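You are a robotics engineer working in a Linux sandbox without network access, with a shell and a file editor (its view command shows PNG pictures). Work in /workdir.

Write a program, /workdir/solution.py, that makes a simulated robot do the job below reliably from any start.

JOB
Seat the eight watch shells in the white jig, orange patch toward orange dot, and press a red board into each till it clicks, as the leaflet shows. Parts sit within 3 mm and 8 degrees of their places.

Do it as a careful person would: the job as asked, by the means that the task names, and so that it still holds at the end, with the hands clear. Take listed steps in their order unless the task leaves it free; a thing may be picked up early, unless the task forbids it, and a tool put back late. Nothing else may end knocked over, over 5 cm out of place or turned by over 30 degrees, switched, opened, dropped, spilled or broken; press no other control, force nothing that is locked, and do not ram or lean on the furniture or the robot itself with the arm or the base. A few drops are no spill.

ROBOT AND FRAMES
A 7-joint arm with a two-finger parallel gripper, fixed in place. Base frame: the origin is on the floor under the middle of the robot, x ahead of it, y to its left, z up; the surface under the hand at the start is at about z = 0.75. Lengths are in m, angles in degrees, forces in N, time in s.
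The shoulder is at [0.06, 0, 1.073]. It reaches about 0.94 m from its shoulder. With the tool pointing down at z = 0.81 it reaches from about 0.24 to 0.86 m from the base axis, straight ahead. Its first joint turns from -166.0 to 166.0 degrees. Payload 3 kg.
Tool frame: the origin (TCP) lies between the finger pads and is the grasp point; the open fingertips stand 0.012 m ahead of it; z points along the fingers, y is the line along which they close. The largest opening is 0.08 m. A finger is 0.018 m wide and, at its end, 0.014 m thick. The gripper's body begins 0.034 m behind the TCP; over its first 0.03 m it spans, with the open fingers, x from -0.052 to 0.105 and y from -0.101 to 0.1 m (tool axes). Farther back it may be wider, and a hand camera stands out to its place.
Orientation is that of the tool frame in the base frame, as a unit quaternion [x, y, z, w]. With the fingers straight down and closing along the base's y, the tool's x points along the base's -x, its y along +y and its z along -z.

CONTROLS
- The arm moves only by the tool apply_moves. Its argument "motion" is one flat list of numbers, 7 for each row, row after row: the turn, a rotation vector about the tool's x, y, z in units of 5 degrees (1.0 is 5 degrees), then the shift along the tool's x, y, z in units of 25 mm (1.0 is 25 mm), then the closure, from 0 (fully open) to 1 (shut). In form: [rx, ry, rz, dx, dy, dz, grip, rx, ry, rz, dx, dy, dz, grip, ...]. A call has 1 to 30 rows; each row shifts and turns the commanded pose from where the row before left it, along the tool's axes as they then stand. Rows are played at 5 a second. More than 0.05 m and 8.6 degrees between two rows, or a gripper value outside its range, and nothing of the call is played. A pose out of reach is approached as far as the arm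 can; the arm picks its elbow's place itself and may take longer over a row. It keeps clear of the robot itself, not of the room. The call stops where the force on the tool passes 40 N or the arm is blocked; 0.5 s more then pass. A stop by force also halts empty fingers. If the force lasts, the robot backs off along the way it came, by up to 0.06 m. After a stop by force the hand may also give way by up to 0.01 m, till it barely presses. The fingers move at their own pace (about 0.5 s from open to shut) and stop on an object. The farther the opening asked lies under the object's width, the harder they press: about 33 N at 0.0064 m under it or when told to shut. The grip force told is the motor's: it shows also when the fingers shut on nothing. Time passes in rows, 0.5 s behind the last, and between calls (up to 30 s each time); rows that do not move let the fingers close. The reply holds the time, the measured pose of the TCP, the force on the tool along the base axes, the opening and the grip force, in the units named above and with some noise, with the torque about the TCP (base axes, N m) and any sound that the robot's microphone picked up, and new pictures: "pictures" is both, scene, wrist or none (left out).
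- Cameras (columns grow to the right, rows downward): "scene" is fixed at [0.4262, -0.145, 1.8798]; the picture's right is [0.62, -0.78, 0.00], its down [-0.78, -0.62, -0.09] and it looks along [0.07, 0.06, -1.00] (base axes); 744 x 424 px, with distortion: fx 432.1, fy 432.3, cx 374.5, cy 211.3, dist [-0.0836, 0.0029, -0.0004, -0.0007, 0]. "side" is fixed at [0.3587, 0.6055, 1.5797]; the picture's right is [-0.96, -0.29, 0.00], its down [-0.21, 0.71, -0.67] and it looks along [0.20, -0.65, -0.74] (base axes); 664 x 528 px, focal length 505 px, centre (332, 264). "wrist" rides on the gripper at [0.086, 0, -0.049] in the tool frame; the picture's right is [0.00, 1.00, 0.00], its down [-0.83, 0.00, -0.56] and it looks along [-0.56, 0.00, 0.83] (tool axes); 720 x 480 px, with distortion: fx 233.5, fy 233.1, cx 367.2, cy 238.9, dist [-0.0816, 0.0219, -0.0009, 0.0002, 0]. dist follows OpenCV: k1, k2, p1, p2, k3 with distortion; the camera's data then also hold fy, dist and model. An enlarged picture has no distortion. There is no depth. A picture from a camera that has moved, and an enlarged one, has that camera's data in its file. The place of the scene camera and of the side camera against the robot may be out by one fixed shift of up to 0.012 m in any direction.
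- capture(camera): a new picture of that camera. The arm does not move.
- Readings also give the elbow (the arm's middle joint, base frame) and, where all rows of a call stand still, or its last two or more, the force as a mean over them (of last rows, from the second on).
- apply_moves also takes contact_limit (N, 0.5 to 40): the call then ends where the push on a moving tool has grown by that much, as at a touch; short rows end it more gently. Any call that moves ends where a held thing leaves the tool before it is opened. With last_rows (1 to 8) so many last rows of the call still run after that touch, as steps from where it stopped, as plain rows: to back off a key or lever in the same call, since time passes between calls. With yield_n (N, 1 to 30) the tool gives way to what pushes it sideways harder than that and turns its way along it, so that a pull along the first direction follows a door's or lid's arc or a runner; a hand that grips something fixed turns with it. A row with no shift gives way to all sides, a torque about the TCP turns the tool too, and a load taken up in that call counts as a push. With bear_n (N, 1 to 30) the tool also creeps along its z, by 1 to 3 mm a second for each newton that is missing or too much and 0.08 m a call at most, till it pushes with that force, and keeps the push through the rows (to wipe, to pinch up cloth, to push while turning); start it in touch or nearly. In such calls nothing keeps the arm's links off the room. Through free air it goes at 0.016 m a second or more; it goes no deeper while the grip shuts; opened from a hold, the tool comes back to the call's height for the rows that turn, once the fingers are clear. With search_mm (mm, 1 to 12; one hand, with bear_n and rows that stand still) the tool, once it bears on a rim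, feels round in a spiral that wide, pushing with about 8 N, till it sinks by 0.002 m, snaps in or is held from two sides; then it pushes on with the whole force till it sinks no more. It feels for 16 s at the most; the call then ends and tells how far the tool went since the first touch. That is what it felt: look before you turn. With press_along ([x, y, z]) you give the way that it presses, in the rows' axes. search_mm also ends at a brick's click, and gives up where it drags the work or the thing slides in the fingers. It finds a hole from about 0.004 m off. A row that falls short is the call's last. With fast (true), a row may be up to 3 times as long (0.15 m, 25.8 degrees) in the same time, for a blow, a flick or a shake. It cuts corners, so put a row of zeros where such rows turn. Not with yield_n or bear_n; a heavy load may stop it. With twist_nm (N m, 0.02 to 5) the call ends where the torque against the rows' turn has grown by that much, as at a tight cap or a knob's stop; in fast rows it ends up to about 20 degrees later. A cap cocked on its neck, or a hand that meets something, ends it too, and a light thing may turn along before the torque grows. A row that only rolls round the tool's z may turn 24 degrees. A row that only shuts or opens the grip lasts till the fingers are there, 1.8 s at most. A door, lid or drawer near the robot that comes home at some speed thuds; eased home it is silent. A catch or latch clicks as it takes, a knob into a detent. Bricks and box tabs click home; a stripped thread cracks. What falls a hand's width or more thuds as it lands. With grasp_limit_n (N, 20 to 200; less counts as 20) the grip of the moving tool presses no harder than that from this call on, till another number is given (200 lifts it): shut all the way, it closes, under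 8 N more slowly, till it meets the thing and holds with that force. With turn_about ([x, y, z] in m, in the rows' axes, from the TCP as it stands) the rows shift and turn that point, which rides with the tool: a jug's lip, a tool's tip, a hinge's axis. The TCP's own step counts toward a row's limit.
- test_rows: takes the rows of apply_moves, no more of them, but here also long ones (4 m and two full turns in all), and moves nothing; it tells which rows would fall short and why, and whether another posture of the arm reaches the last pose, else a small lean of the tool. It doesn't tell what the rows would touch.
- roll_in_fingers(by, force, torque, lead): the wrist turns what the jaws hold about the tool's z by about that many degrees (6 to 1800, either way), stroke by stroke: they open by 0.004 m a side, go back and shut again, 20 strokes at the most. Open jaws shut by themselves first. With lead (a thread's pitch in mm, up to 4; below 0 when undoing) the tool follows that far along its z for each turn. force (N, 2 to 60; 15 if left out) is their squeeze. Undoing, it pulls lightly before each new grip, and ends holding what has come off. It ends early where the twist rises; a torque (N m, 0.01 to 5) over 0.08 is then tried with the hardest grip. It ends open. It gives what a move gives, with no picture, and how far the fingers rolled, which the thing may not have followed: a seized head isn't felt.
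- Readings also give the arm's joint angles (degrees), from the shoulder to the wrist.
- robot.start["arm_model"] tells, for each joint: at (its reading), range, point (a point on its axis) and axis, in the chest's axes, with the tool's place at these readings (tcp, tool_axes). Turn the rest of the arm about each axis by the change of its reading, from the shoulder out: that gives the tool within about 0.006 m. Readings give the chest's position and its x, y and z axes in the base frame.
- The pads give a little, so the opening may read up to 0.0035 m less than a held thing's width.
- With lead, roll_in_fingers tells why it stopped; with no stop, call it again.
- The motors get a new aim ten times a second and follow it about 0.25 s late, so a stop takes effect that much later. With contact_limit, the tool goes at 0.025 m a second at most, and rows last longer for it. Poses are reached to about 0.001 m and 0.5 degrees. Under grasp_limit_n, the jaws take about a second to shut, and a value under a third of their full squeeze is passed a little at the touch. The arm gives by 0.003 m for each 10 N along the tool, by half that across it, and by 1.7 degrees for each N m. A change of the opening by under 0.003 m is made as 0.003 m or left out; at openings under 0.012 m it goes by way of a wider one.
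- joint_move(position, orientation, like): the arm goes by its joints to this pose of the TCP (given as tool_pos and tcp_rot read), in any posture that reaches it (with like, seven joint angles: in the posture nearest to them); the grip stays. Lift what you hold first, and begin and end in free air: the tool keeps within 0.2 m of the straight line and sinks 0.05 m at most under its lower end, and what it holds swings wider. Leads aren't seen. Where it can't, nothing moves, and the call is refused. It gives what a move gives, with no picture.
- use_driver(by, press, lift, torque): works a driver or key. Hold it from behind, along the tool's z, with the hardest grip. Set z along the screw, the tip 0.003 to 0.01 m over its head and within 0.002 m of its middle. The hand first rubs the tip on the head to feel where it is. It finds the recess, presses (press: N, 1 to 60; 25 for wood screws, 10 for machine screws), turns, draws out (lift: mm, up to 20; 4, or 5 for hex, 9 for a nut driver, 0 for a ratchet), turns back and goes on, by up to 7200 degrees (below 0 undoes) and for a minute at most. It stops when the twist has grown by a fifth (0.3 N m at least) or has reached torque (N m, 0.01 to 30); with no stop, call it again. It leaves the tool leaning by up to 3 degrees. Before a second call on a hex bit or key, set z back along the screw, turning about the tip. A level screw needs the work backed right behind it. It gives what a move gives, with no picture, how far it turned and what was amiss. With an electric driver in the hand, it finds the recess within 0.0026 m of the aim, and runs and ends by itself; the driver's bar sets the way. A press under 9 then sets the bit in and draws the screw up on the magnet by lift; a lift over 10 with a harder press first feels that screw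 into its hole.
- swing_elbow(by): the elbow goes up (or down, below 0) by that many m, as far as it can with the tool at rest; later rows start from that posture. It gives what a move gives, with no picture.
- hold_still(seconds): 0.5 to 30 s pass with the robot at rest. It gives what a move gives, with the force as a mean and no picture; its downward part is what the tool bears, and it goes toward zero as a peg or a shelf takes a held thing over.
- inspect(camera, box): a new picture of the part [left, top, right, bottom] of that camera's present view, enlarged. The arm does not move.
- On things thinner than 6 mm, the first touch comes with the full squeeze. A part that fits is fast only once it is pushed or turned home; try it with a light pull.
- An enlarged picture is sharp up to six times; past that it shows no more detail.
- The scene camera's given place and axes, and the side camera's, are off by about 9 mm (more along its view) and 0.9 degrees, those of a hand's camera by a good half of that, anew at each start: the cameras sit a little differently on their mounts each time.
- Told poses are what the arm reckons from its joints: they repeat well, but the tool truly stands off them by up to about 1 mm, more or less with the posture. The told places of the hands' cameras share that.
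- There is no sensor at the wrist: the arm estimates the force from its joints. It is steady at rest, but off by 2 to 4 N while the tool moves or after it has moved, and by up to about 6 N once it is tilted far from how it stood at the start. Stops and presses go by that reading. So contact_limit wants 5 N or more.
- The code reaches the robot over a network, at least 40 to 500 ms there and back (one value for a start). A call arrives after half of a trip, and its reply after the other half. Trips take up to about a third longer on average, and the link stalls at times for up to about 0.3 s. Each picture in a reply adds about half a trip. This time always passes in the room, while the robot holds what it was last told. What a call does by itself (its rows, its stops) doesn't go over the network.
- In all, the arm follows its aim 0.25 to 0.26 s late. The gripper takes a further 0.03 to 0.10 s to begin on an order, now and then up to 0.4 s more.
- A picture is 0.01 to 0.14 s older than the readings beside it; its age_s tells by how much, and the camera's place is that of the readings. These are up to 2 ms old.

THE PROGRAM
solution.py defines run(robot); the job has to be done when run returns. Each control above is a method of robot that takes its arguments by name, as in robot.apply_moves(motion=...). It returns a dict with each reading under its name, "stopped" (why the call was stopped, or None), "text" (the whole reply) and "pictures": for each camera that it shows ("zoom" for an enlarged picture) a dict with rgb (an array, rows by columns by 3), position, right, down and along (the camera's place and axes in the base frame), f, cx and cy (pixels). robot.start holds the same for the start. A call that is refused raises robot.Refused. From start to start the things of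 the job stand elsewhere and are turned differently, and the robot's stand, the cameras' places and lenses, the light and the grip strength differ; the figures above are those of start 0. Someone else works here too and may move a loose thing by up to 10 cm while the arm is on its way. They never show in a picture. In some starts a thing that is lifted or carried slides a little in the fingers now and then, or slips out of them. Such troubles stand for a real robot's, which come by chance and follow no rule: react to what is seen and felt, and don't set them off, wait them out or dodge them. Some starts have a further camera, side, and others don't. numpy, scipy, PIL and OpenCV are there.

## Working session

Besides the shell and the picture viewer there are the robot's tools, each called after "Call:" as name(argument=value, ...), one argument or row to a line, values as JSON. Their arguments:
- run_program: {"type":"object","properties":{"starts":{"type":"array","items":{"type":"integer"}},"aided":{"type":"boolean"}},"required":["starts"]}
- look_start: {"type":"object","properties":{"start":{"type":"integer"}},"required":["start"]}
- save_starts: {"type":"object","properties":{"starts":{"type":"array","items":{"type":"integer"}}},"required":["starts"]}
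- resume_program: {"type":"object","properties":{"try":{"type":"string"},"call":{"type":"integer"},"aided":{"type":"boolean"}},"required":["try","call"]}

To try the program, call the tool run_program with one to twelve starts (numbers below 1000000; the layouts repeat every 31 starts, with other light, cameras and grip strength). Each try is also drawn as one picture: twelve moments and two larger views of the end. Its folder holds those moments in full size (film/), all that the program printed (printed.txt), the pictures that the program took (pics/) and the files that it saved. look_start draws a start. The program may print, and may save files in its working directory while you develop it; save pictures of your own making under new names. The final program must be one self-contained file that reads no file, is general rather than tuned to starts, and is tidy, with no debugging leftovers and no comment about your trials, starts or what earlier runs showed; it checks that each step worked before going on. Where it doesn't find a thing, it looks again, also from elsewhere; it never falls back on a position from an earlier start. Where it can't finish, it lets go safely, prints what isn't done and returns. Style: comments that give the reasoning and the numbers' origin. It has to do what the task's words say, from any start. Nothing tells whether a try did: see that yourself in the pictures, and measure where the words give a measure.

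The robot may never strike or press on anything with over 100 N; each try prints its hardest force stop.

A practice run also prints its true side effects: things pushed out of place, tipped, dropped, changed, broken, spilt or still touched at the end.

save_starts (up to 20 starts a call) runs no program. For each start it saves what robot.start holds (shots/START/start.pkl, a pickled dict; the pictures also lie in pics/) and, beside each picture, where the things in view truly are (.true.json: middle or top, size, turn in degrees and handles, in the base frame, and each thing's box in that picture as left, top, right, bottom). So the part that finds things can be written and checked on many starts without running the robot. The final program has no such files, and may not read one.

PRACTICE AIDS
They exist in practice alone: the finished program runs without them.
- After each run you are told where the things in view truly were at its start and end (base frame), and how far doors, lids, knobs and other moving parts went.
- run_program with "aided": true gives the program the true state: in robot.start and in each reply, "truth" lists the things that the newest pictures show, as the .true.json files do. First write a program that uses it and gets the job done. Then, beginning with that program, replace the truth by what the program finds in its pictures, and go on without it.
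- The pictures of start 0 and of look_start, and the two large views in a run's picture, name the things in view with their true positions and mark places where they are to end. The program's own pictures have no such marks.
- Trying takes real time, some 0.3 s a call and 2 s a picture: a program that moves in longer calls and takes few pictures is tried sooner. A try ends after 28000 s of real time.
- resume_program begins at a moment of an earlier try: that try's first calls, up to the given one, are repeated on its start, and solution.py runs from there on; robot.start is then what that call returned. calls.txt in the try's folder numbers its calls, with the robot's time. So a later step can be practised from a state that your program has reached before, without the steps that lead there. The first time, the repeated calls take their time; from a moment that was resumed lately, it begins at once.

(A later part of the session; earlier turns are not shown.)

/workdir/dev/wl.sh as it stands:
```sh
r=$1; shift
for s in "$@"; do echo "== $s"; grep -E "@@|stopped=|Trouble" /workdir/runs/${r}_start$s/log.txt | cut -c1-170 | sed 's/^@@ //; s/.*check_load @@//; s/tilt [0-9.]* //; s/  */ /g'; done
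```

```bash
cd /workdir && sh dev/wl.sh 020 12 43 74 105 136 | sed 's/, /,/g'
```

```text
== 12
grip 29.0
77 start [ 68.5 -15.3 -0. ] yaw -79.2 n [3.1 0.8] motor [ 48. -24.3 4.2] F [-1. 4. 2.] w 2.7 h [2. 7.] 
86 (0,12,12)(-4,0,0) [ 69. -14.8 -0.6] yaw -79.5 n [3. 0.9] motor [ 48.4 -23.7 3.6] F [-1. 11. 12.] w 3.0 h [1. 7.] 
95 (0,12,12)(-4,0,0) [ 68.8 -14.3 -0.5] yaw -79.5 n [2.9 0.8] motor [ 48.3 -23.1 3.7] F [ 0. 11. 12.] w 3.0 h [1. 7.] 
103 (0,18,18)(-8,0,0) [ 68.6 -13.8 -0.4] yaw -79.1 n [3. 0.8] motor [ 48.1 -22.8 3.8] F [-1. 18. 18.] w 3.6 h [1. 8.] 
112 (0,18,18)(-8,0,0) [ 68.6 -13.9 -0.4] yaw -78.8 n [2.9 1. ] motor [ 48.2 -23. 3.7] F [ 2. 20. 17.] w 3.6 h [2. 7.] 
121 (12,18,18)(-10,0,0) [ 68.5 -13.4 -0.4] yaw -78.0 n [2.9 1.3] motor [ 48.2 -22.8 3.8] F [12. 21. 16.] w 3.9 h [2. 8.] 
129 (12,18,18)(-10,0,0) [ 68.4 -13.3 -0.4] yaw -77.2 n [3.3 1.2] motor [ 48.3 -23. 3.9] F [12. 19. 17.] w 3.6 h [ 3. 10.] 
138 (0,0,0)(0,0,0) [ 68.1 -13.5 -0.2] yaw -77.4 n [3.1 0.8] motor [ 47.9 -23.2 4.1] F [0. 4. 6.] w 2.6 h [ 3. 10.] 
Trouble stuck
== 43
grip 26.8
77 start [ 69.1 -14.9 -0.2] yaw -79.3 n [3. 0.7] motor [ 48.6 -23.8 4. ] F [ 0. 3. -2.] w 2.6 h [1. 7.] 
86 (0,-30,0)(0,0,0) [ 69.2 -15.9 -0.1] yaw -80.6 n [3.1 0.4] motor [ 48.5 -24.4 4.1] F [ 0. -28. 2.] w 2.9 h [1. 7.] 
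95 (0,-30,0)(0,0,0) [ 69.6 -18.1 -0.3] yaw -82.5 n [3.3 0.5] motor [ 48.7 -25.9 4. ] F [ 1. -30. 0.] w 2.9 h [0. 8.] 
104 (0,-30,0)(0,0,0) [ 69.7 -20.2 -0.5] yaw -83.9 n [ 3. -0.4] motor [ 48.5 -27.5 3.6] F [ 1. -27. -0.] w 2.9 h [-0. 8.] 
113 (0,-30,0)(0,0,0) [ 69.5 -22.3 -0.3] yaw -85.7 n [ 2.9 -0.3] motor [ 48.1 -29. 3.7] F [ 2. -29. 1.] w 2.9 h [0. 8.] 
122 (22,-10,0)(0,0,-4) [ 69.3 -23.6 -0.4] yaw -88.0 n [ 3. -0.] motor [ 47.6 -29.4 3.8] F [ 20. -12. -1.] w 2.6 h [1. 8.] 
132 (22,-10,0)(0,0,-4) [ 69.9 -24.3 -0.7] yaw -88.5 n [ 2.9 -0.3] motor [ 48.2 -29.9 3.4] F [22. -9. -0.] w 2.9 h [-0. 8.] 
141 (22,-10,0)(0,0,-4) [ 69.8 -25.2 -0.5] yaw -89.0 n [ 2.9 -0.1] motor [ 48. -30.6 3.6] F [22. -9. 0.] w 2.9 h [0. 8.] 
150 (18,0,10)(0,8,0) [ 69.6 -26. -0.5] yaw -89.0 n [2.7 0.3] motor [ 47.9 -31.4 3.6] F [18. 1. 10.] w 2.9 h [1. 9.] 
159 (18,0,10)(0,8,0) [ 69.6 -25.9 -0.5] yaw -88.5 n [3.1 0. ] motor [ 47.9 -31.5 3.7] F [18. 1. 10.] w 2.9 h [1. 9.] 
168 (0,0,0)(0,0,0) [ 69.2 -26.3 -0.3] yaw -88.8 n [2.8 0. ] motor [ 47.5 -31.8 3.7] F [3. 3. 1.] w 2.6 h [2. 9.] 
Trouble stuck
== 74
grip 31.3
88 start [ 69. -14.7 -0.3] yaw -79.3 n [3.2 1.1] motor [ 48.5 -23.6 4. ] F [ 1. 6. -6.] w 2.5 h [-1. 9.] 
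97 (15,0,0)(0,0,5) [ 69.3 -14.3 -0.7] yaw -77.6 n [3.1 1.1] motor [ 49. -23.8 3.6] F [13. 0. 0.] w 3.1 h [-1. 10.] 
106 (15,0,0)(0,0,5) [ 68.9 -14.2 -0.7] yaw -77.7 n [2.9 1.2] motor [ 48.7 -23.7 3.5] F [14. -3. 1.] w 3.4 h [-1. 10.] 
114 (15,0,0)(0,0,5) [ 68.6 -14.3 -0.6] yaw -77.6 n [3. 1.1] motor [ 48.4 -23.8 3.7] F [14. 1. -0.] w 3.4 h [-0. 10.] 
123 (15,0,0)(0,0,5) [ 68.5 -14.5 -0.2] yaw -77.4 n [3.1 1.5] motor [ 48.3 -24.1 4.1] F [14. 1. -0.] w 3.4 h [-0. 9.] 
132 (15,20,0)(0,0,3) [ 68.8 -13.4 -0.3] yaw -77.0 n [3.1 1.2] motor [ 48.7 -23.1 4. ] F [15. 17. -1.] w 2.8 h [-1. 9.] 
141 (15,20,0)(0,0,3) [ 68.6 -12.4 -0.7] yaw -76.2 n [2.9 1.1] motor [ 48.6 -22.4 3.6] F [15. 23. -2.] w 2.5 h [-1. 10.] 
149 (15,20,0)(0,0,3) [ 68.6 -12. -0.9] yaw -75.8 n [3.1 1.1] motor [ 48.7 -22.2 3.4] F [14. 20. 1.] w 2.8 h [-1. 10.] 
158 (18,0,10)(0,8,0) [ 68.6 -13. -0.6] yaw -76.9 n [3.4 1. ] motor [ 48.5 -22.8 3.8] F [17. 0. 10.] w 2.5 h [-0. 10.] 
167 (18,0,10)(0,8,0) [ 68.7 -13.3 -0.4] yaw -77.7 n [3.1 1.2] motor [ 48.5 -22.8 3.9] F [18. -0. 10.] w 2.5 h [ 0. 10.] 
176 (0,0,0)(0,0,0) [ 68.6 -13.8 -0.4] yaw -78.3 n [3.3 1. ] motor [ 48.3 -23.1 4. ] F [3. 2. 1.] w 2.5 h [ 1. 11.] 
Trouble stuck
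== 105
grip 24.8
85 start [ 69.1 -14.4 -0.4] yaw -79.3 n [3.1 1.2] motor [ 48.6 -23.3 3.9] F [ 1. 6. -5.] w 2.6 h [-1. 9.] 
93 (20,0,-22)(0,0,0) [ 68.9 -14.3 -0.4] yaw -78.7 n [3.3 1.1] motor [ 48.6 -23.4 3.9] F [ 18. 0. -19.] w 2.6 h [-1. 9.] 
101 (20,0,-22)(0,0,0) [ 68.8 -14.1 -0.4] yaw -78.2 n [3.1 1.1] motor [ 48.4 -23.5 3.9] F [ 20. 2. -22.] w 2.6 h [-1. 9.] 
109 (20,0,-22)(0,0,-4) [ 69.1 -14.1 -0.4] yaw -78.4 n [3.2 1.2] motor [ 48.8 -23.3 4. ] F [ 21. -1. -22.] w 3.0 h [-1. 9.] 
117 (20,0,-22)(0,0,-4) [ 68.9 -13.8 -0.2] yaw -78.5 n [3.2 1.3] motor [ 48.6 -23. 4.1] F [ 19. -2. -21.] w 3.0 h [-1. 9.] 
125 (20,0,-22)(0,0,-4) [ 69. -13.7 -0.4] yaw -78.7 n [3.2 1. ] motor [ 48.6 -22.8 3.9] F [ 21. 2. -22.] w 3.0 h [-1. 9.] 
133 (18,0,10)(0,8,0) [ 68.8 -14.1 -0.8] yaw -78.7 n [2.7 1.5] motor [ 48.4 -23.3 3.4] F [15. -4. 7.] w 2.6 h [ 0. 10.] 
141 (18,0,10)(0,8,0) [ 68.9 -13.8 -0.7] yaw -78.7 n [2.9 1.5] motor [ 48.5 -23. 3.6] F [17. -2. 10.] w 2.6 h [-0. 10.] 
149 (0,0,0)(0,0,0) [ 68.9 -14.3 -0.5] yaw -79.1 n [3. 1.2] motor [ 48.4 -23.2 3.8] F [3. 2. 2.] w 2.6 h [ 1. 11.] 
Trouble stuck
== 136
grip 42.0
90 start [ 68.7 -14.7 -0.4] yaw -79.7 n [2.8 1.3] motor [ 48.1 -23.4 3.8] F [-0. 4. -7.] w 2.5 h [-2. 10.] 
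99 (0,32,0)(0,0,-5) [ 68.6 -14. -0.7] yaw -80.9 n [3. 0.7] motor [ 47.9 -22.4 3.5] F [-1. 29. -2.] w 2.7 h [-3. 10.] 
108 (0,32,0)(0,0,-5) [ 68.6 -14.1 -0.3] yaw -80.3 n [3.2 0.8] motor [ 48. -22.6 3.9] F [ 0. 32. 0.] w 2.9 h [-2. 10.] 
116 (0,32,0)(0,0,-5) [ 68.5 -13.8 -0.6] yaw -79.7 n [2.9 0.9] motor [ 48. -22.6 3.6] F [ 0. 32. 0.] w 3.1 h [-2. 10.] 
125 (0,32,0)(0,0,-5) [ 68.4 -14. -0.4] yaw -79.7 n [3.1 0.9] motor [ 47.9 -22.8 3.9] F [ 1. 32. -0.] w 3.0 h [-2. 10.] 
134 (0,32,0)(0,0,-5) [ 68.6 -13.8 -0.5] yaw -79.6 n [3.1 0.7] motor [ 48.1 -22.6 3.7] F [ 2. 33. -3.] w 3.0 h [-2. 10.] 
142 (-12,28,0)(0,0,-5) [ 68.6 -14.2 -0.4] yaw -80.7 n [3.2 0.7] motor [ 47.9 -22.6 3.9] F [-11. 27. 1.] w 2.9 h [-2. 10.] 
151 (-12,28,0)(0,0,-5) [ 68.7 -14.4 -0.5] yaw -82.2 n [ 2.8 -0.5] motor [ 47.8 -22.4 3.4] F [-12. 28. -0.] w 2.7 h [-2. 10.] 
160 (-12,28,0)(0,0,-5) [ 68.7 -15. -0.7] yaw -83.8 n [ 2.7 -0.2] motor [ 47.6 -22.4 3.3] F [-11. 30. 2.] w 2.7 h [-2. 10.] 
168 (-12,28,0)(0,0,-5) [ 68.6 -15.5 -0.5] yaw -85.1 n [ 3. -0.4] motor [ 47.3 -22.4 3.6] F [-13. 28. 1.] w 2.7 h [-2. 10.] 
177 (0,0,0)(0,0,0) [ 68.8 -15.8 -0.5] yaw -85.0 n [ 3.2 -0.6] motor [ 47.5 -22.8 3.6] F [-2. 3. 1.] w 2.5 h [-2. 10.] 
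Trouble stuck
```

```bash
cd /workdir && ls && cat mk.sh && wc -l src/*.py && cat src/a_vision.py
```

```text
dev
mk.sh
pics
runs
shots
solution.py
src
src_011
start0
#!/bin/sh
# mk.sh [extra files]: builds solution.py
cd /workdir; cat src/a_vision.py src/b_arm.py src/c_place.py src/d_job.py > dev/sol.py; cat dev/sol.py "$@" > solution.py; python3 -m py_compile solution.py && wc -l dev/sol.py; rm -rf __pycache__
  402 src/a_vision.py
  199 src/b_arm.py
  331 src/c_place.py
  481 src/d_job.py
 1413 total
"""Seat eight watch shells in the jig and press a red board into each.

The order is the leaflet's: a shell into the far left nest, its board, seven
more shells, seven more boards. A board's battery ends on the side away from
the orange dot.

The wrist camera is first calibrated on the jig's dots. Parts are then found by
fitting their edges in enlarged pictures, again before each grip, and once more
in the fingers, so that a moved or slid part costs no accuracy. A board is only
1 mm thick and can't be pinched off the table; it is taken, with the lightest
grip, by its battery, which stands up on stiff leads. A part that can't be taken
the way it has to go in (too far, tilted, hemmed in) is put on a free spot first.

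Poses are 4 x 4 matrices, lengths in m and angles in degrees. The sizes of the
things were triangulated in calibrated close-ups.
"""
from collections import Counter
from dataclasses import dataclass
from itertools import permutations, product

import cv2
import numpy as np
from numpy.linalg import inv, norm
from scipy.optimize import least_squares
from scipy.spatial.transform import Rotation

MM = 0.001
UP = np.array([0.0, 0.0, 1.0])
TABLE_Z = 0.75  # As told; the calibration measures it.


class Trouble(Exception):
    """A step did not work; the job goes on from what is seen next."""


# ---------------------------------------------------------------- geometry

def pose(rotation=np.eye(3), place=(0, 0, 0)):
    rotation, place = np.asarray(rotation, float), np.asarray(place, float)
    out = np.zeros(np.broadcast_shapes(rotation.shape[:-2], place.shape[:-1]) + (4, 4))
    out[..., :3, :3], out[..., :3, 3], out[..., 3, 3] = rotation, place, 1
    return out


def shift(x=0.0, y=0.0, z=0.0):
    return pose(place=(x, y, z))


def spin(axis, degrees):
    vector = np.multiply.outer(np.radians(degrees), np.eye(3)["xyz".index(axis)])
    return pose(Rotation.from_rotvec(vector).as_matrix())


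def nudge(six):
    """The pose of a rotation vector (radians) and a shift."""
    return pose(Rotation.from_rotvec(six[:3]).as_matrix(), six[3:])


def carry(frames, points):
    """Points (n x 3) given in one or many frames, in the frames' parent."""
    return np.asarray(points) @ np.swapaxes(frames[..., :3, :3], -1, -2) + frames[..., None, :3, 3]


def unit(vectors):
    return vectors / np.maximum(norm(vectors, axis=-1, keepdims=True), 1e-12)


def dot(a, b):
    return np.sum(a * b, axis=-1)


def angle(a, b):
    return np.degrees(np.arccos(np.clip(dot(unit(a), unit(b)), -1, 1)))


def heading(vectors):
    return np.degrees(np.arctan2(vectors[..., 1], vectors[..., 0]))


def tilt(frames):
    return angle(frames[..., :3, 2], UP)


def levelled(frame):
    return shift(*frame[:3, 3]) @ spin("z", heading(frame[:3, 0]))


def apart(a, b):
    """The distance and the angle between two poses."""
    turn = Rotation.from_matrix(a[:3, :3].T @ b[:3, :3])
    return norm(a[:3, 3] - b[:3, 3]), np.degrees(turn.magnitude())


def lattice(xs, ys, zs):
    """All points with these coordinates, which are in mm."""
    return np.array(list(product(xs, ys, zs)), float) * MM


# ---------------------------------------------------------------- pictures

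class View:
    """A picture with its camera; `correction` leads from its told pose to its true one."""

    def __init__(self, picture, correction=np.eye(4)):
        self.rgb = np.asarray(picture["rgb"], np.float32)
        axes = np.column_stack([picture[key] for key in ("right", "down", "along")])
        self.told = pose(Rotation.from_matrix(axes).as_matrix(), picture["position"])
        self.pose = self.told @ correction
        self.focal = np.array([picture["f"], picture.get("fy", picture["f"])])
        self.centre = np.array([picture["cx"], picture["cy"]])
        self.dist = np.array(picture.get("dist", np.zeros(5)), float)
        self.size = np.array(self.rgb.shape[1::-1])
        self.fingers = np.zeros(self.rgb.shape[:2], np.float32)  # 1 where they hide the view.

    def project(self, points):
        local = (points - self.pose[:3, 3]) @ self.pose[:3, :3]
        # Clipping sends what is beside or behind the camera far out of the picture.
        x, y = (np.clip(local[..., i] / np.maximum(local[..., 2], 1e-6), -3, 3) for i in (0, 1))
        k1, k2, p1, p2, k3 = self.dist
        r2 = x * x + y * y
        gain = 1 + r2 * (k1 + r2 * (k2 + r2 * k3))
        bent = [x * gain + 2 * p1 * x * y + p2 * (r2 + 2 * x * x),
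                y * gain + 2 * p2 * x * y + p1 * (r2 + 2 * y * y)]
        return np.stack(bent, -1) * self.focal + self.centre

    def on_plane(self, pixels, z):
        """Where the rays of these pixels meet the level plane at z."""
        bent = ((np.asarray(pixels, float) - self.centre) / self.focal).reshape(-1, 1, 2)
        flat = cv2.undistortPointsIter(bent, np.eye(3), self.dist, None, None,
                                       (cv2.TERM_CRITERIA_COUNT, 20, 0)).reshape(-1, 2)
        rays = np.column_stack([flat, np.ones(len(flat))]) @ self.pose[:3, :3].T
        return self.pose[:3, 3] + rays * (z - self.pose[2, 3]) / np.minimum(rays[:, 2:], -1e-3)

    def shows(self, points, border=2):
        pixels = self.project(points)
        return np.all((pixels >= border) & (pixels < self.size - border), axis=-1)

    def scale(self, point):
        """Pixels for each metre at this point."""
        return self.focal[0] / max((point - self.pose[:3, 3]) @ self.pose[:3, 2], 0.03)


def sample(image, pixels):
    return cv2.remap(image, pixels.astype(np.float32), None, cv2.INTER_LINEAR,
                     borderMode=cv2.BORDER_REPLICATE)


def colours(rgb):
    """Masks of the colours at the work place, as ratios so that shade doesn't matter."""
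    r, g, b = np.moveaxis(rgb + 4.0, -1, 0)
    pale = np.maximum(g, b) < 1.25 * r  # White under any cast; the table has 1.4 even in glare.
    blue = ~pale & (b > 1.45 * g)       # The table has about 1.1, tray and mat 1.7 or more.
    return {"pale": pale, "blue": blue, "table": ~pale & ~blue & (g > 1.25 * r),
            "red": (r > 1.35 * g) & (r > g + 14) & (b > 0.85 * g),
            "orange": (r > 1.6 * b) & (r > 1.2 * g) & (g > 1.05 * b) & (r > 50)}


def blobs(mask, least):
    """The pixels (column, row) of each patch of at least so many, the largest first."""
    _, labels, stats, _ = cv2.connectedComponentsWithStats(mask.astype(np.uint8))
    order = 1 + np.argsort(-stats[1:, cv2.CC_STAT_AREA])
    return [np.argwhere(labels == i)[:, ::-1] for i in order if stats[i, cv2.CC_STAT_AREA] >= least]


def peaks(score, spacing, least, most):
    """The highest points (column, row) of an image, at least `spacing` pixels apart."""
    score, found = score.astype(np.float32), []
    while len(found) < most:
        _, value, _, where = cv2.minMaxLoc(score)
        if value <= least:
            break
        found.append(np.array(where))
        cv2.circle(score, where, int(spacing), float(least) - 1, -1)
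    return found


# ---------------------------------------------------------------- the parts

# Weights on red, green and blue that are higher inside an edge than outside it.
RED, NOT_RED, ORANGE, BRIGHT = (1, -1, 0), (-1, 1, 0), (1, 0, -1), (0.6, 0.4, 0)
OUTLINE, BOLD, FINE = range(3)


def polygon_edges(corners, top, foot, tint, role, spacing=1.0):
    """Samples along an anticlockwise polygon (mm): x, y, top, foot, normal, tint, role."""
    corners, rows = np.array(corners, float), []
    for a, b in zip(corners, np.roll(corners, -1, axis=0)):
        count = max(1, int(norm(b - a) / spacing))
        along = unit(b - a)
        rows += [[*(a + (b - a) * (i + 0.5) / count), top, foot, along[1], -along[0], *tint, role]
                 for i in range(count)]
    return rows


def box_edges(x, y, length, width, *rest):
    corners = np.array([(-1, -1), (1, -1), (1, 1), (-1, 1)]) * (length / 2, width / 2)
    return polygon_edges(corners + (x, y), *rest)


def disc_edges(x, y, radius, z, tint, count):
    turns = np.arange(count) * 2 * np.pi / count
    return [[x + radius * c, y + radius * s, z, z, c, s, *tint, FINE]
            for c, s in zip(np.cos(turns), np.sin(turns))]


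class Kind:
    """A sort of part. Its frame lies in the middle of its underside, with the jig's axes
    when it is seated.

    edges: what is fitted in pictures. mark: a patch of colour (place, tint, radius) that
    leads the search. handle: points of what the pads take; grip_at: its middle, which is to
    lie grip_depth ahead of the TCP. grips: closing axis, width and cost, the one that it is
    put in with first. play: the gap at each open finger. side_cost: for the camera on its +y
    side, which the last joint can't bring to a board's seat. body: points on its hull.
    seat_z: its height over the nest's floor.
    """

    def seen_edges(self, eye, rough):
        """Points, normals and tints of the edges to fit from `eye` (in the part's frame)."""
        points, role = self.edges[:, :3] * MM, self.edges[:, 9]
        normals = np.column_stack([self.edges[:, 4:6], np.zeros(len(points))])
        facing = dot(eye - points, normals) > 0
        # A raised block meets its ground at its foot on the near side, at its top on the far one.
        points[facing, 2] = self.edges[facing, 3] * MM
        # Fine marks would be mixed up from afar; the near outline is blurred by the side face.
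        use = role != FINE if rough else ~(facing & (role == OUTLINE))
        use &= ~self.hidden(points, eye)
        return points[use], normals[use], self.edges[use, 6:9]


class Shell(Kind):
    """38 x 32 x 9.2 mm with an opening of 33.6 x 27.6; the patch lies toward -x."""
    name = "shell"
    edges = np.array(
        box_edges(0, 0, 26.75, 20.75, 3.2, 3.2, BRIGHT, BOLD, 1.2)      # Grey floor.
        + box_edges(-8.58, 0, 7.8, 12.05, 3.43, 3.43, ORANGE, BOLD)     # Patch.
        + [row for x, y in product((-16.23, 16.23), (-13.23, 13.23))    # Brass screws.
           for row in disc_edges(x, y, 0.74, 9.15, BRIGHT, 10)])
    mark = np.array([-8.0, 0, 3.5]) * MM, ORANGE, 3 * MM
    handle = np.vstack([lattice(range(-15, 16, 2), (-16, 16), range(2, 10)),
                        lattice((-19, 19), range(-11, 12, 2), range(2, 10))])
    grip_at, grip_depth = np.array([0, 0, 7.0]) * MM, 7.2 * MM  # The tips stay 2.2 mm up.
    grips = [((0, 1, 0), 32 * MM, 0), ((1, 0, 0), 38 * MM, 30)]
    body = lattice(np.linspace(-18, 18, 13), np.linspace(-15, 15, 11), (0, 9.3))
    play, side_cost, seat_z = 3 * MM, 0, 0.0

    def hidden(self, points, eye):
        """What lies behind the near wall."""
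        at_rim = points + (eye - points) * (9.2 * MM - points[:, 2:]) / (eye[2] - points[:, 2:])
        return (points[:, 2] < 9 * MM) & np.any(abs(at_rim[:, :2]) > (16.2 * MM, 13.2 * MM), axis=1)


class Board(Kind):
    """31.5 x 25.5 x 1 mm; the battery stands beyond +x and leans out, the motor lies beyond -y."""
    name = "board"
    edges = np.array(
        polygon_edges([(-15.83, -12.83), (15.83, -12.83), (15.83, 12.83), (-11.0, 12.83),
                       (-15.83, 8.0)], 0.95, 0.5, RED, OUTLINE, 1.2)
        + box_edges(-1.7, 1.73, 5.15, 5.15, 1.97, 1, NOT_RED, BOLD)     # Black chip.
        + box_edges(-12.46, -0.87, 2.73, 11.35, 2.67, 1, NOT_RED, BOLD)  # White socket.
        + box_edges(-1.91, -4.05, 15.6, 3.8, 2.55, 1, NOT_RED, BOLD, 1.5)  # Gold row.
        + box_edges(11.16, 5.16, 3.6, 4.5, 2.68, 2.68, NOT_RED, FINE)   # Silver can.
        + disc_edges(-13.2, -10.23, 1.46, 1.1, NOT_RED, 12)             # Gold rings and a pad.
        + disc_edges(12.23, 10.2, 1.46, 1.1, NOT_RED, 12)
        + disc_edges(-7.44, -11.13, 0.82, 1.1, NOT_RED, 6)
        + [row for x, y in ((-6.87, 10.55), (4.24, 10.55), (8.68, 10.55), (-2.42, 8.38), (-9.1, -9.2))
           for row in box_edges(x, y, 0.96, 1.7, 1.1, 1.1, NOT_RED, FINE)]  # Small white marks.
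        + [row for x, y in ((-2.03, 10.9), (-8.7, 4.33), (-8.7, -0.1), (2.45, 2.12), (11.33, -8.8))
           for row in box_edges(x, y, 1.7, 0.96, 1.1, 1.1, NOT_RED, FINE)])
    mark = np.array([1.0, 1.5, 1.0]) * MM, RED, 9 * MM
    battery = shift(26.3 * MM, 0, 11.5 * MM) @ spin("z", 6) @ spin("y", 14)  # 3.6 x 16 x 19 mm.
    handle = carry(battery, lattice((-1.8, 1.8), range(-8, 9, 2), np.arange(-9, 9.5, 1.0)))
    grip_at, grip_depth = carry(battery, [(0, 0, 5 * MM)])[0], 3 * MM  # The tips clear a shell's rim.
    grips = [(battery[:3, 0], 3.6 * MM, 0)]  # By its faces: held by its edges, it would swivel.
    body = np.vstack([lattice(np.linspace(-15, 15, 11), np.linspace(-12, 12, 9), (0, 2.8)),
                      lattice((2, 5, 8), range(-27, -11, 3), (5.5,)),   # Motor and its leads.
                      lattice((15, 18, 21), (-2, 2), (7,)),             # Battery leads.
                      carry(battery, lattice((-1.8, 1.8), np.linspace(-8, 8, 6), (-9, -3, 3, 9.5)))])
    play, side_cost, seat_z = 4.5 * MM, 30, 4.7 * MM  # It lies at 5.1 mm and clicks down to 4.3.

    def hidden(self, points, eye):
        """What lies behind the battery."""
        points, eye = carry(inv(self.battery), points), carry(inv(self.battery), [eye])[0]
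        crossing = points + (eye - points) * points[:, :1] / (points[:, :1] - max(eye[0], 1e-6))
        return (eye[0] > 0) & (abs(crossing[:, 1]) < 9.5 * MM) & (crossing[:, 2] < 13 * MM)


SHELL, BOARD = Shell(), Board()
BOARD_TOP = 2.8 * MM  # Its highest pieces, which take the press.
# Where a board is let go in its shell: on the catches, a little away from the key post.
BOARD_AIM = np.array([0.15, -0.1, 5.1]) * MM
# Shares of edges met: a right pose in plain view has over 0.75, a wrong one under 0.4.
FAIR_FIT, GOOD_FIT = 0.55, 0.72


def refine(view, kind, frame, reaches=(2.5, 1.5, 1.1, 0.6, 0.45, 0.45)):
    """Draw a pose onto the edges in an enlarged picture, seeking them within ever smaller
    reaches (mm). Gives the share of edges that were met, and the pose."""
    share = 0.0
    for reach in reaches:
        eye = (inv(frame) @ view.pose)[:3, 3]
        points, normals, tints = kind.seen_edges(eye, rough=reach > 1)
        if eye[2] < 0.2 * norm(eye) or len(points) < 30:
            return 0.0, frame
        pixels = view.project(carry(frame, points))
        inside = view.shows(carry(frame, points)) & (sample(view.fingers, pixels[None])[0] < 0.5)
        along = unit(view.project(carry(frame, points + 1e-4 * np.cross(UP, normals))) - pixels)
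        across = np.column_stack([-along[:, 1], along[:, 0]])
        per_mm = view.scale(frame[:3, 3]) * MM
        step = max(reach * per_mm, 3.0) / 12
        soft = cv2.GaussianBlur(view.rgb, (0, 0), max(0.8, step))
        lines = pixels[:, None] + across[:, None] * step * np.arange(-14, 15)[:, None]
        profile = dot(sample(soft, lines), tints[:, None])
        fall = profile[:, :-2] - profile[:, 2:]
        crests = fall[:, 1:-1] * (fall[:, 1:-1] >= np.maximum(fall[:, :-2], fall[:, 2:]))
        best = 1 + np.argmax(crests * np.exp(-(np.arange(-12, 13) / 16) ** 2), axis=1)
        before, top, after = (fall[np.arange(len(best)), best + i] for i in (-1, 0, 1))
        vertex = np.clip((after - before) / np.maximum(2 * (2 * top - before - after), 1e-6), -1, 1)
        found = pixels + across * ((best - 13 + vertex) * step)[:, None]
        clear = inside & (top >= np.maximum(before, after))
        clear &= top > max(0.2 * np.percentile(top, 75), 0.8)
        # Gauss-Newton with Cauchy weights; the damping (mm, and 20 mm for a radian) holds
        # what a picture barely tells.
        for _ in range(4):
            to_camera = inv(view.pose) @ frame
            local = carry(to_camera, points)
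            flat = local[:, :2] / local[:, 2:]
            miss = dot(found - flat * view.focal - view.centre, across)
            slope = np.column_stack([across, -dot(across, flat)]) * view.focal[0] / local[:, 2:]
            slope = slope @ to_camera[:3, :3]
            jacobian = np.hstack([np.cross(points, slope), slope])
            weighted = jacobian.T * clear / (1 + (miss / (2.5 * step)) ** 2) ** 2
            damping = np.diag(np.repeat([20.0, 1 / MM], 3) * per_mm) ** 2 * 0.02 * reach ** 2
            frame = frame @ nudge(np.linalg.solve(weighted @ jacobian + damping, weighted @ miss))
        met = clear & (abs(miss) < max(0.12 * per_mm, 0.8))
        share = met.sum() / max(inside.sum(), 0.65 * len(points))
    return share, frame


def best_fit(fits):
    return max(fits, key=lambda fit: fit[0])


# Turns to try in a search: every 12 degrees about the vertical, level and tilted all round.
SEARCH_TURNS = np.concatenate(
    [spin("z", way) @ spin("y", lean) @ spin("z", np.arange(0, 360, 12) - way)
     for lean, ways in ((0, 1), (16, 6), (32, 10)) for way in np.arange(ways) * 360 / ways])


def search(view, kind, near, within):
    """The best fit (share, pose) of a part in any turn, up to `within` from a point."""
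    place, tint, radius = kind.mark
    shrink = min(1.0, 1 / (view.scale(near) * 0.6 * MM))  # Down to 0.6 mm a pixel.
    per_metre = view.scale(near) * shrink
    small = cv2.resize(view.rgb, None, fx=shrink, fy=shrink, interpolation=cv2.INTER_AREA)
    glow = np.clip(small @ np.float32(tint) / (small.mean(axis=2) + 20) - 0.12, 0, 0.25)
    glow = cv2.GaussianBlur(glow, (0, 0), radius * per_metre, borderType=cv2.BORDER_CONSTANT)
    rows, columns = np.indices(glow.shape)
    middle = view.project(near) * shrink
    glow[np.hypot(columns - middle[0], rows - middle[1]) > (within + 0.01) * per_metre] = 0
    small = cv2.GaussianBlur(small, (0, 0), 0.7 * MM * per_metre)
    points, normals, tints = (a[::2] for a in kind.seen_edges(UP, rough=True))
    offsets = lattice(np.arange(-6, 6.1, 1.5), np.arange(-6, 6.1, 1.5), [0])[:, :2] * per_metre
    fits = [(0.0, None)]
    for peak in peaks(glow, 0.025 * per_metre, max(0.01, 0.4 * glow.max()), 3):
        anchor = view.on_plane([(peak + 0.5) / shrink], near[2] + place[2])[0]
        frames = shift(*anchor) @ SEARCH_TURNS @ shift(*-place)
        inner, outer = (view.project(carry(frames, points + side * MM * normals)) * shrink - 0.5
                        for side in (-1, 1))
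        scores = np.array([
            np.tanh(np.einsum("fpc,pc->fp", sample(small, inner + offset)
                              - sample(small, outer + offset), tints) / 30).mean(axis=1)
            for offset in offsets])
        tried = []
        for index in np.argsort(-scores.max(axis=0)):
            if any(apart(frames[index], other)[1] < 25 for other in tried):
                continue
            tried.append(frames[index])
            move = view.pose[:3, :2] @ offsets[np.argmax(scores[:, index])] / per_metre
            fits.append(refine(view, kind, shift(*move) @ frames[index]))
            if len(tried) == 10 or fits[-1][0] > GOOD_FIT:
                break
        if best_fit(fits)[0] > FAIR_FIT:
            break
    frame = best_fit(fits)[1]
    if frame is not None:
        # A flat thing looks nearly the same with its normal mirrored in the line of sight.
        sight = unit(view.pose[:3, 3] - frame[:3, 3]) @ frame[:3, :3]
        mirror = unit(np.cross(UP, sight)) * 2 * np.radians(angle(UP, sight))
        fits += [refine(view, kind, frame @ nudge([*turn, 0, 0, 0])) for turn in (0 * UP, mirror)]
        fits.append(refine(view, kind, best_fit(fits)[1]))  # The distance settles slowest.
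    return best_fit(fits)


def locate(view, kind, guess, within):
    """The pose of a part that should be about at `guess`, or None."""
    fits = [refine(view, kind, guess), refine(view, kind, guess, (0.9, 0.7, 0.6, 0.45, 0.45))]
    if best_fit(fits)[0] < GOOD_FIT:
        fits.append(search(view, kind, guess[:3, 3], within))
    share, frame = best_fit(fits)
    return frame if share > FAIR_FIT and apart(frame, guess)[0] < within else None
```

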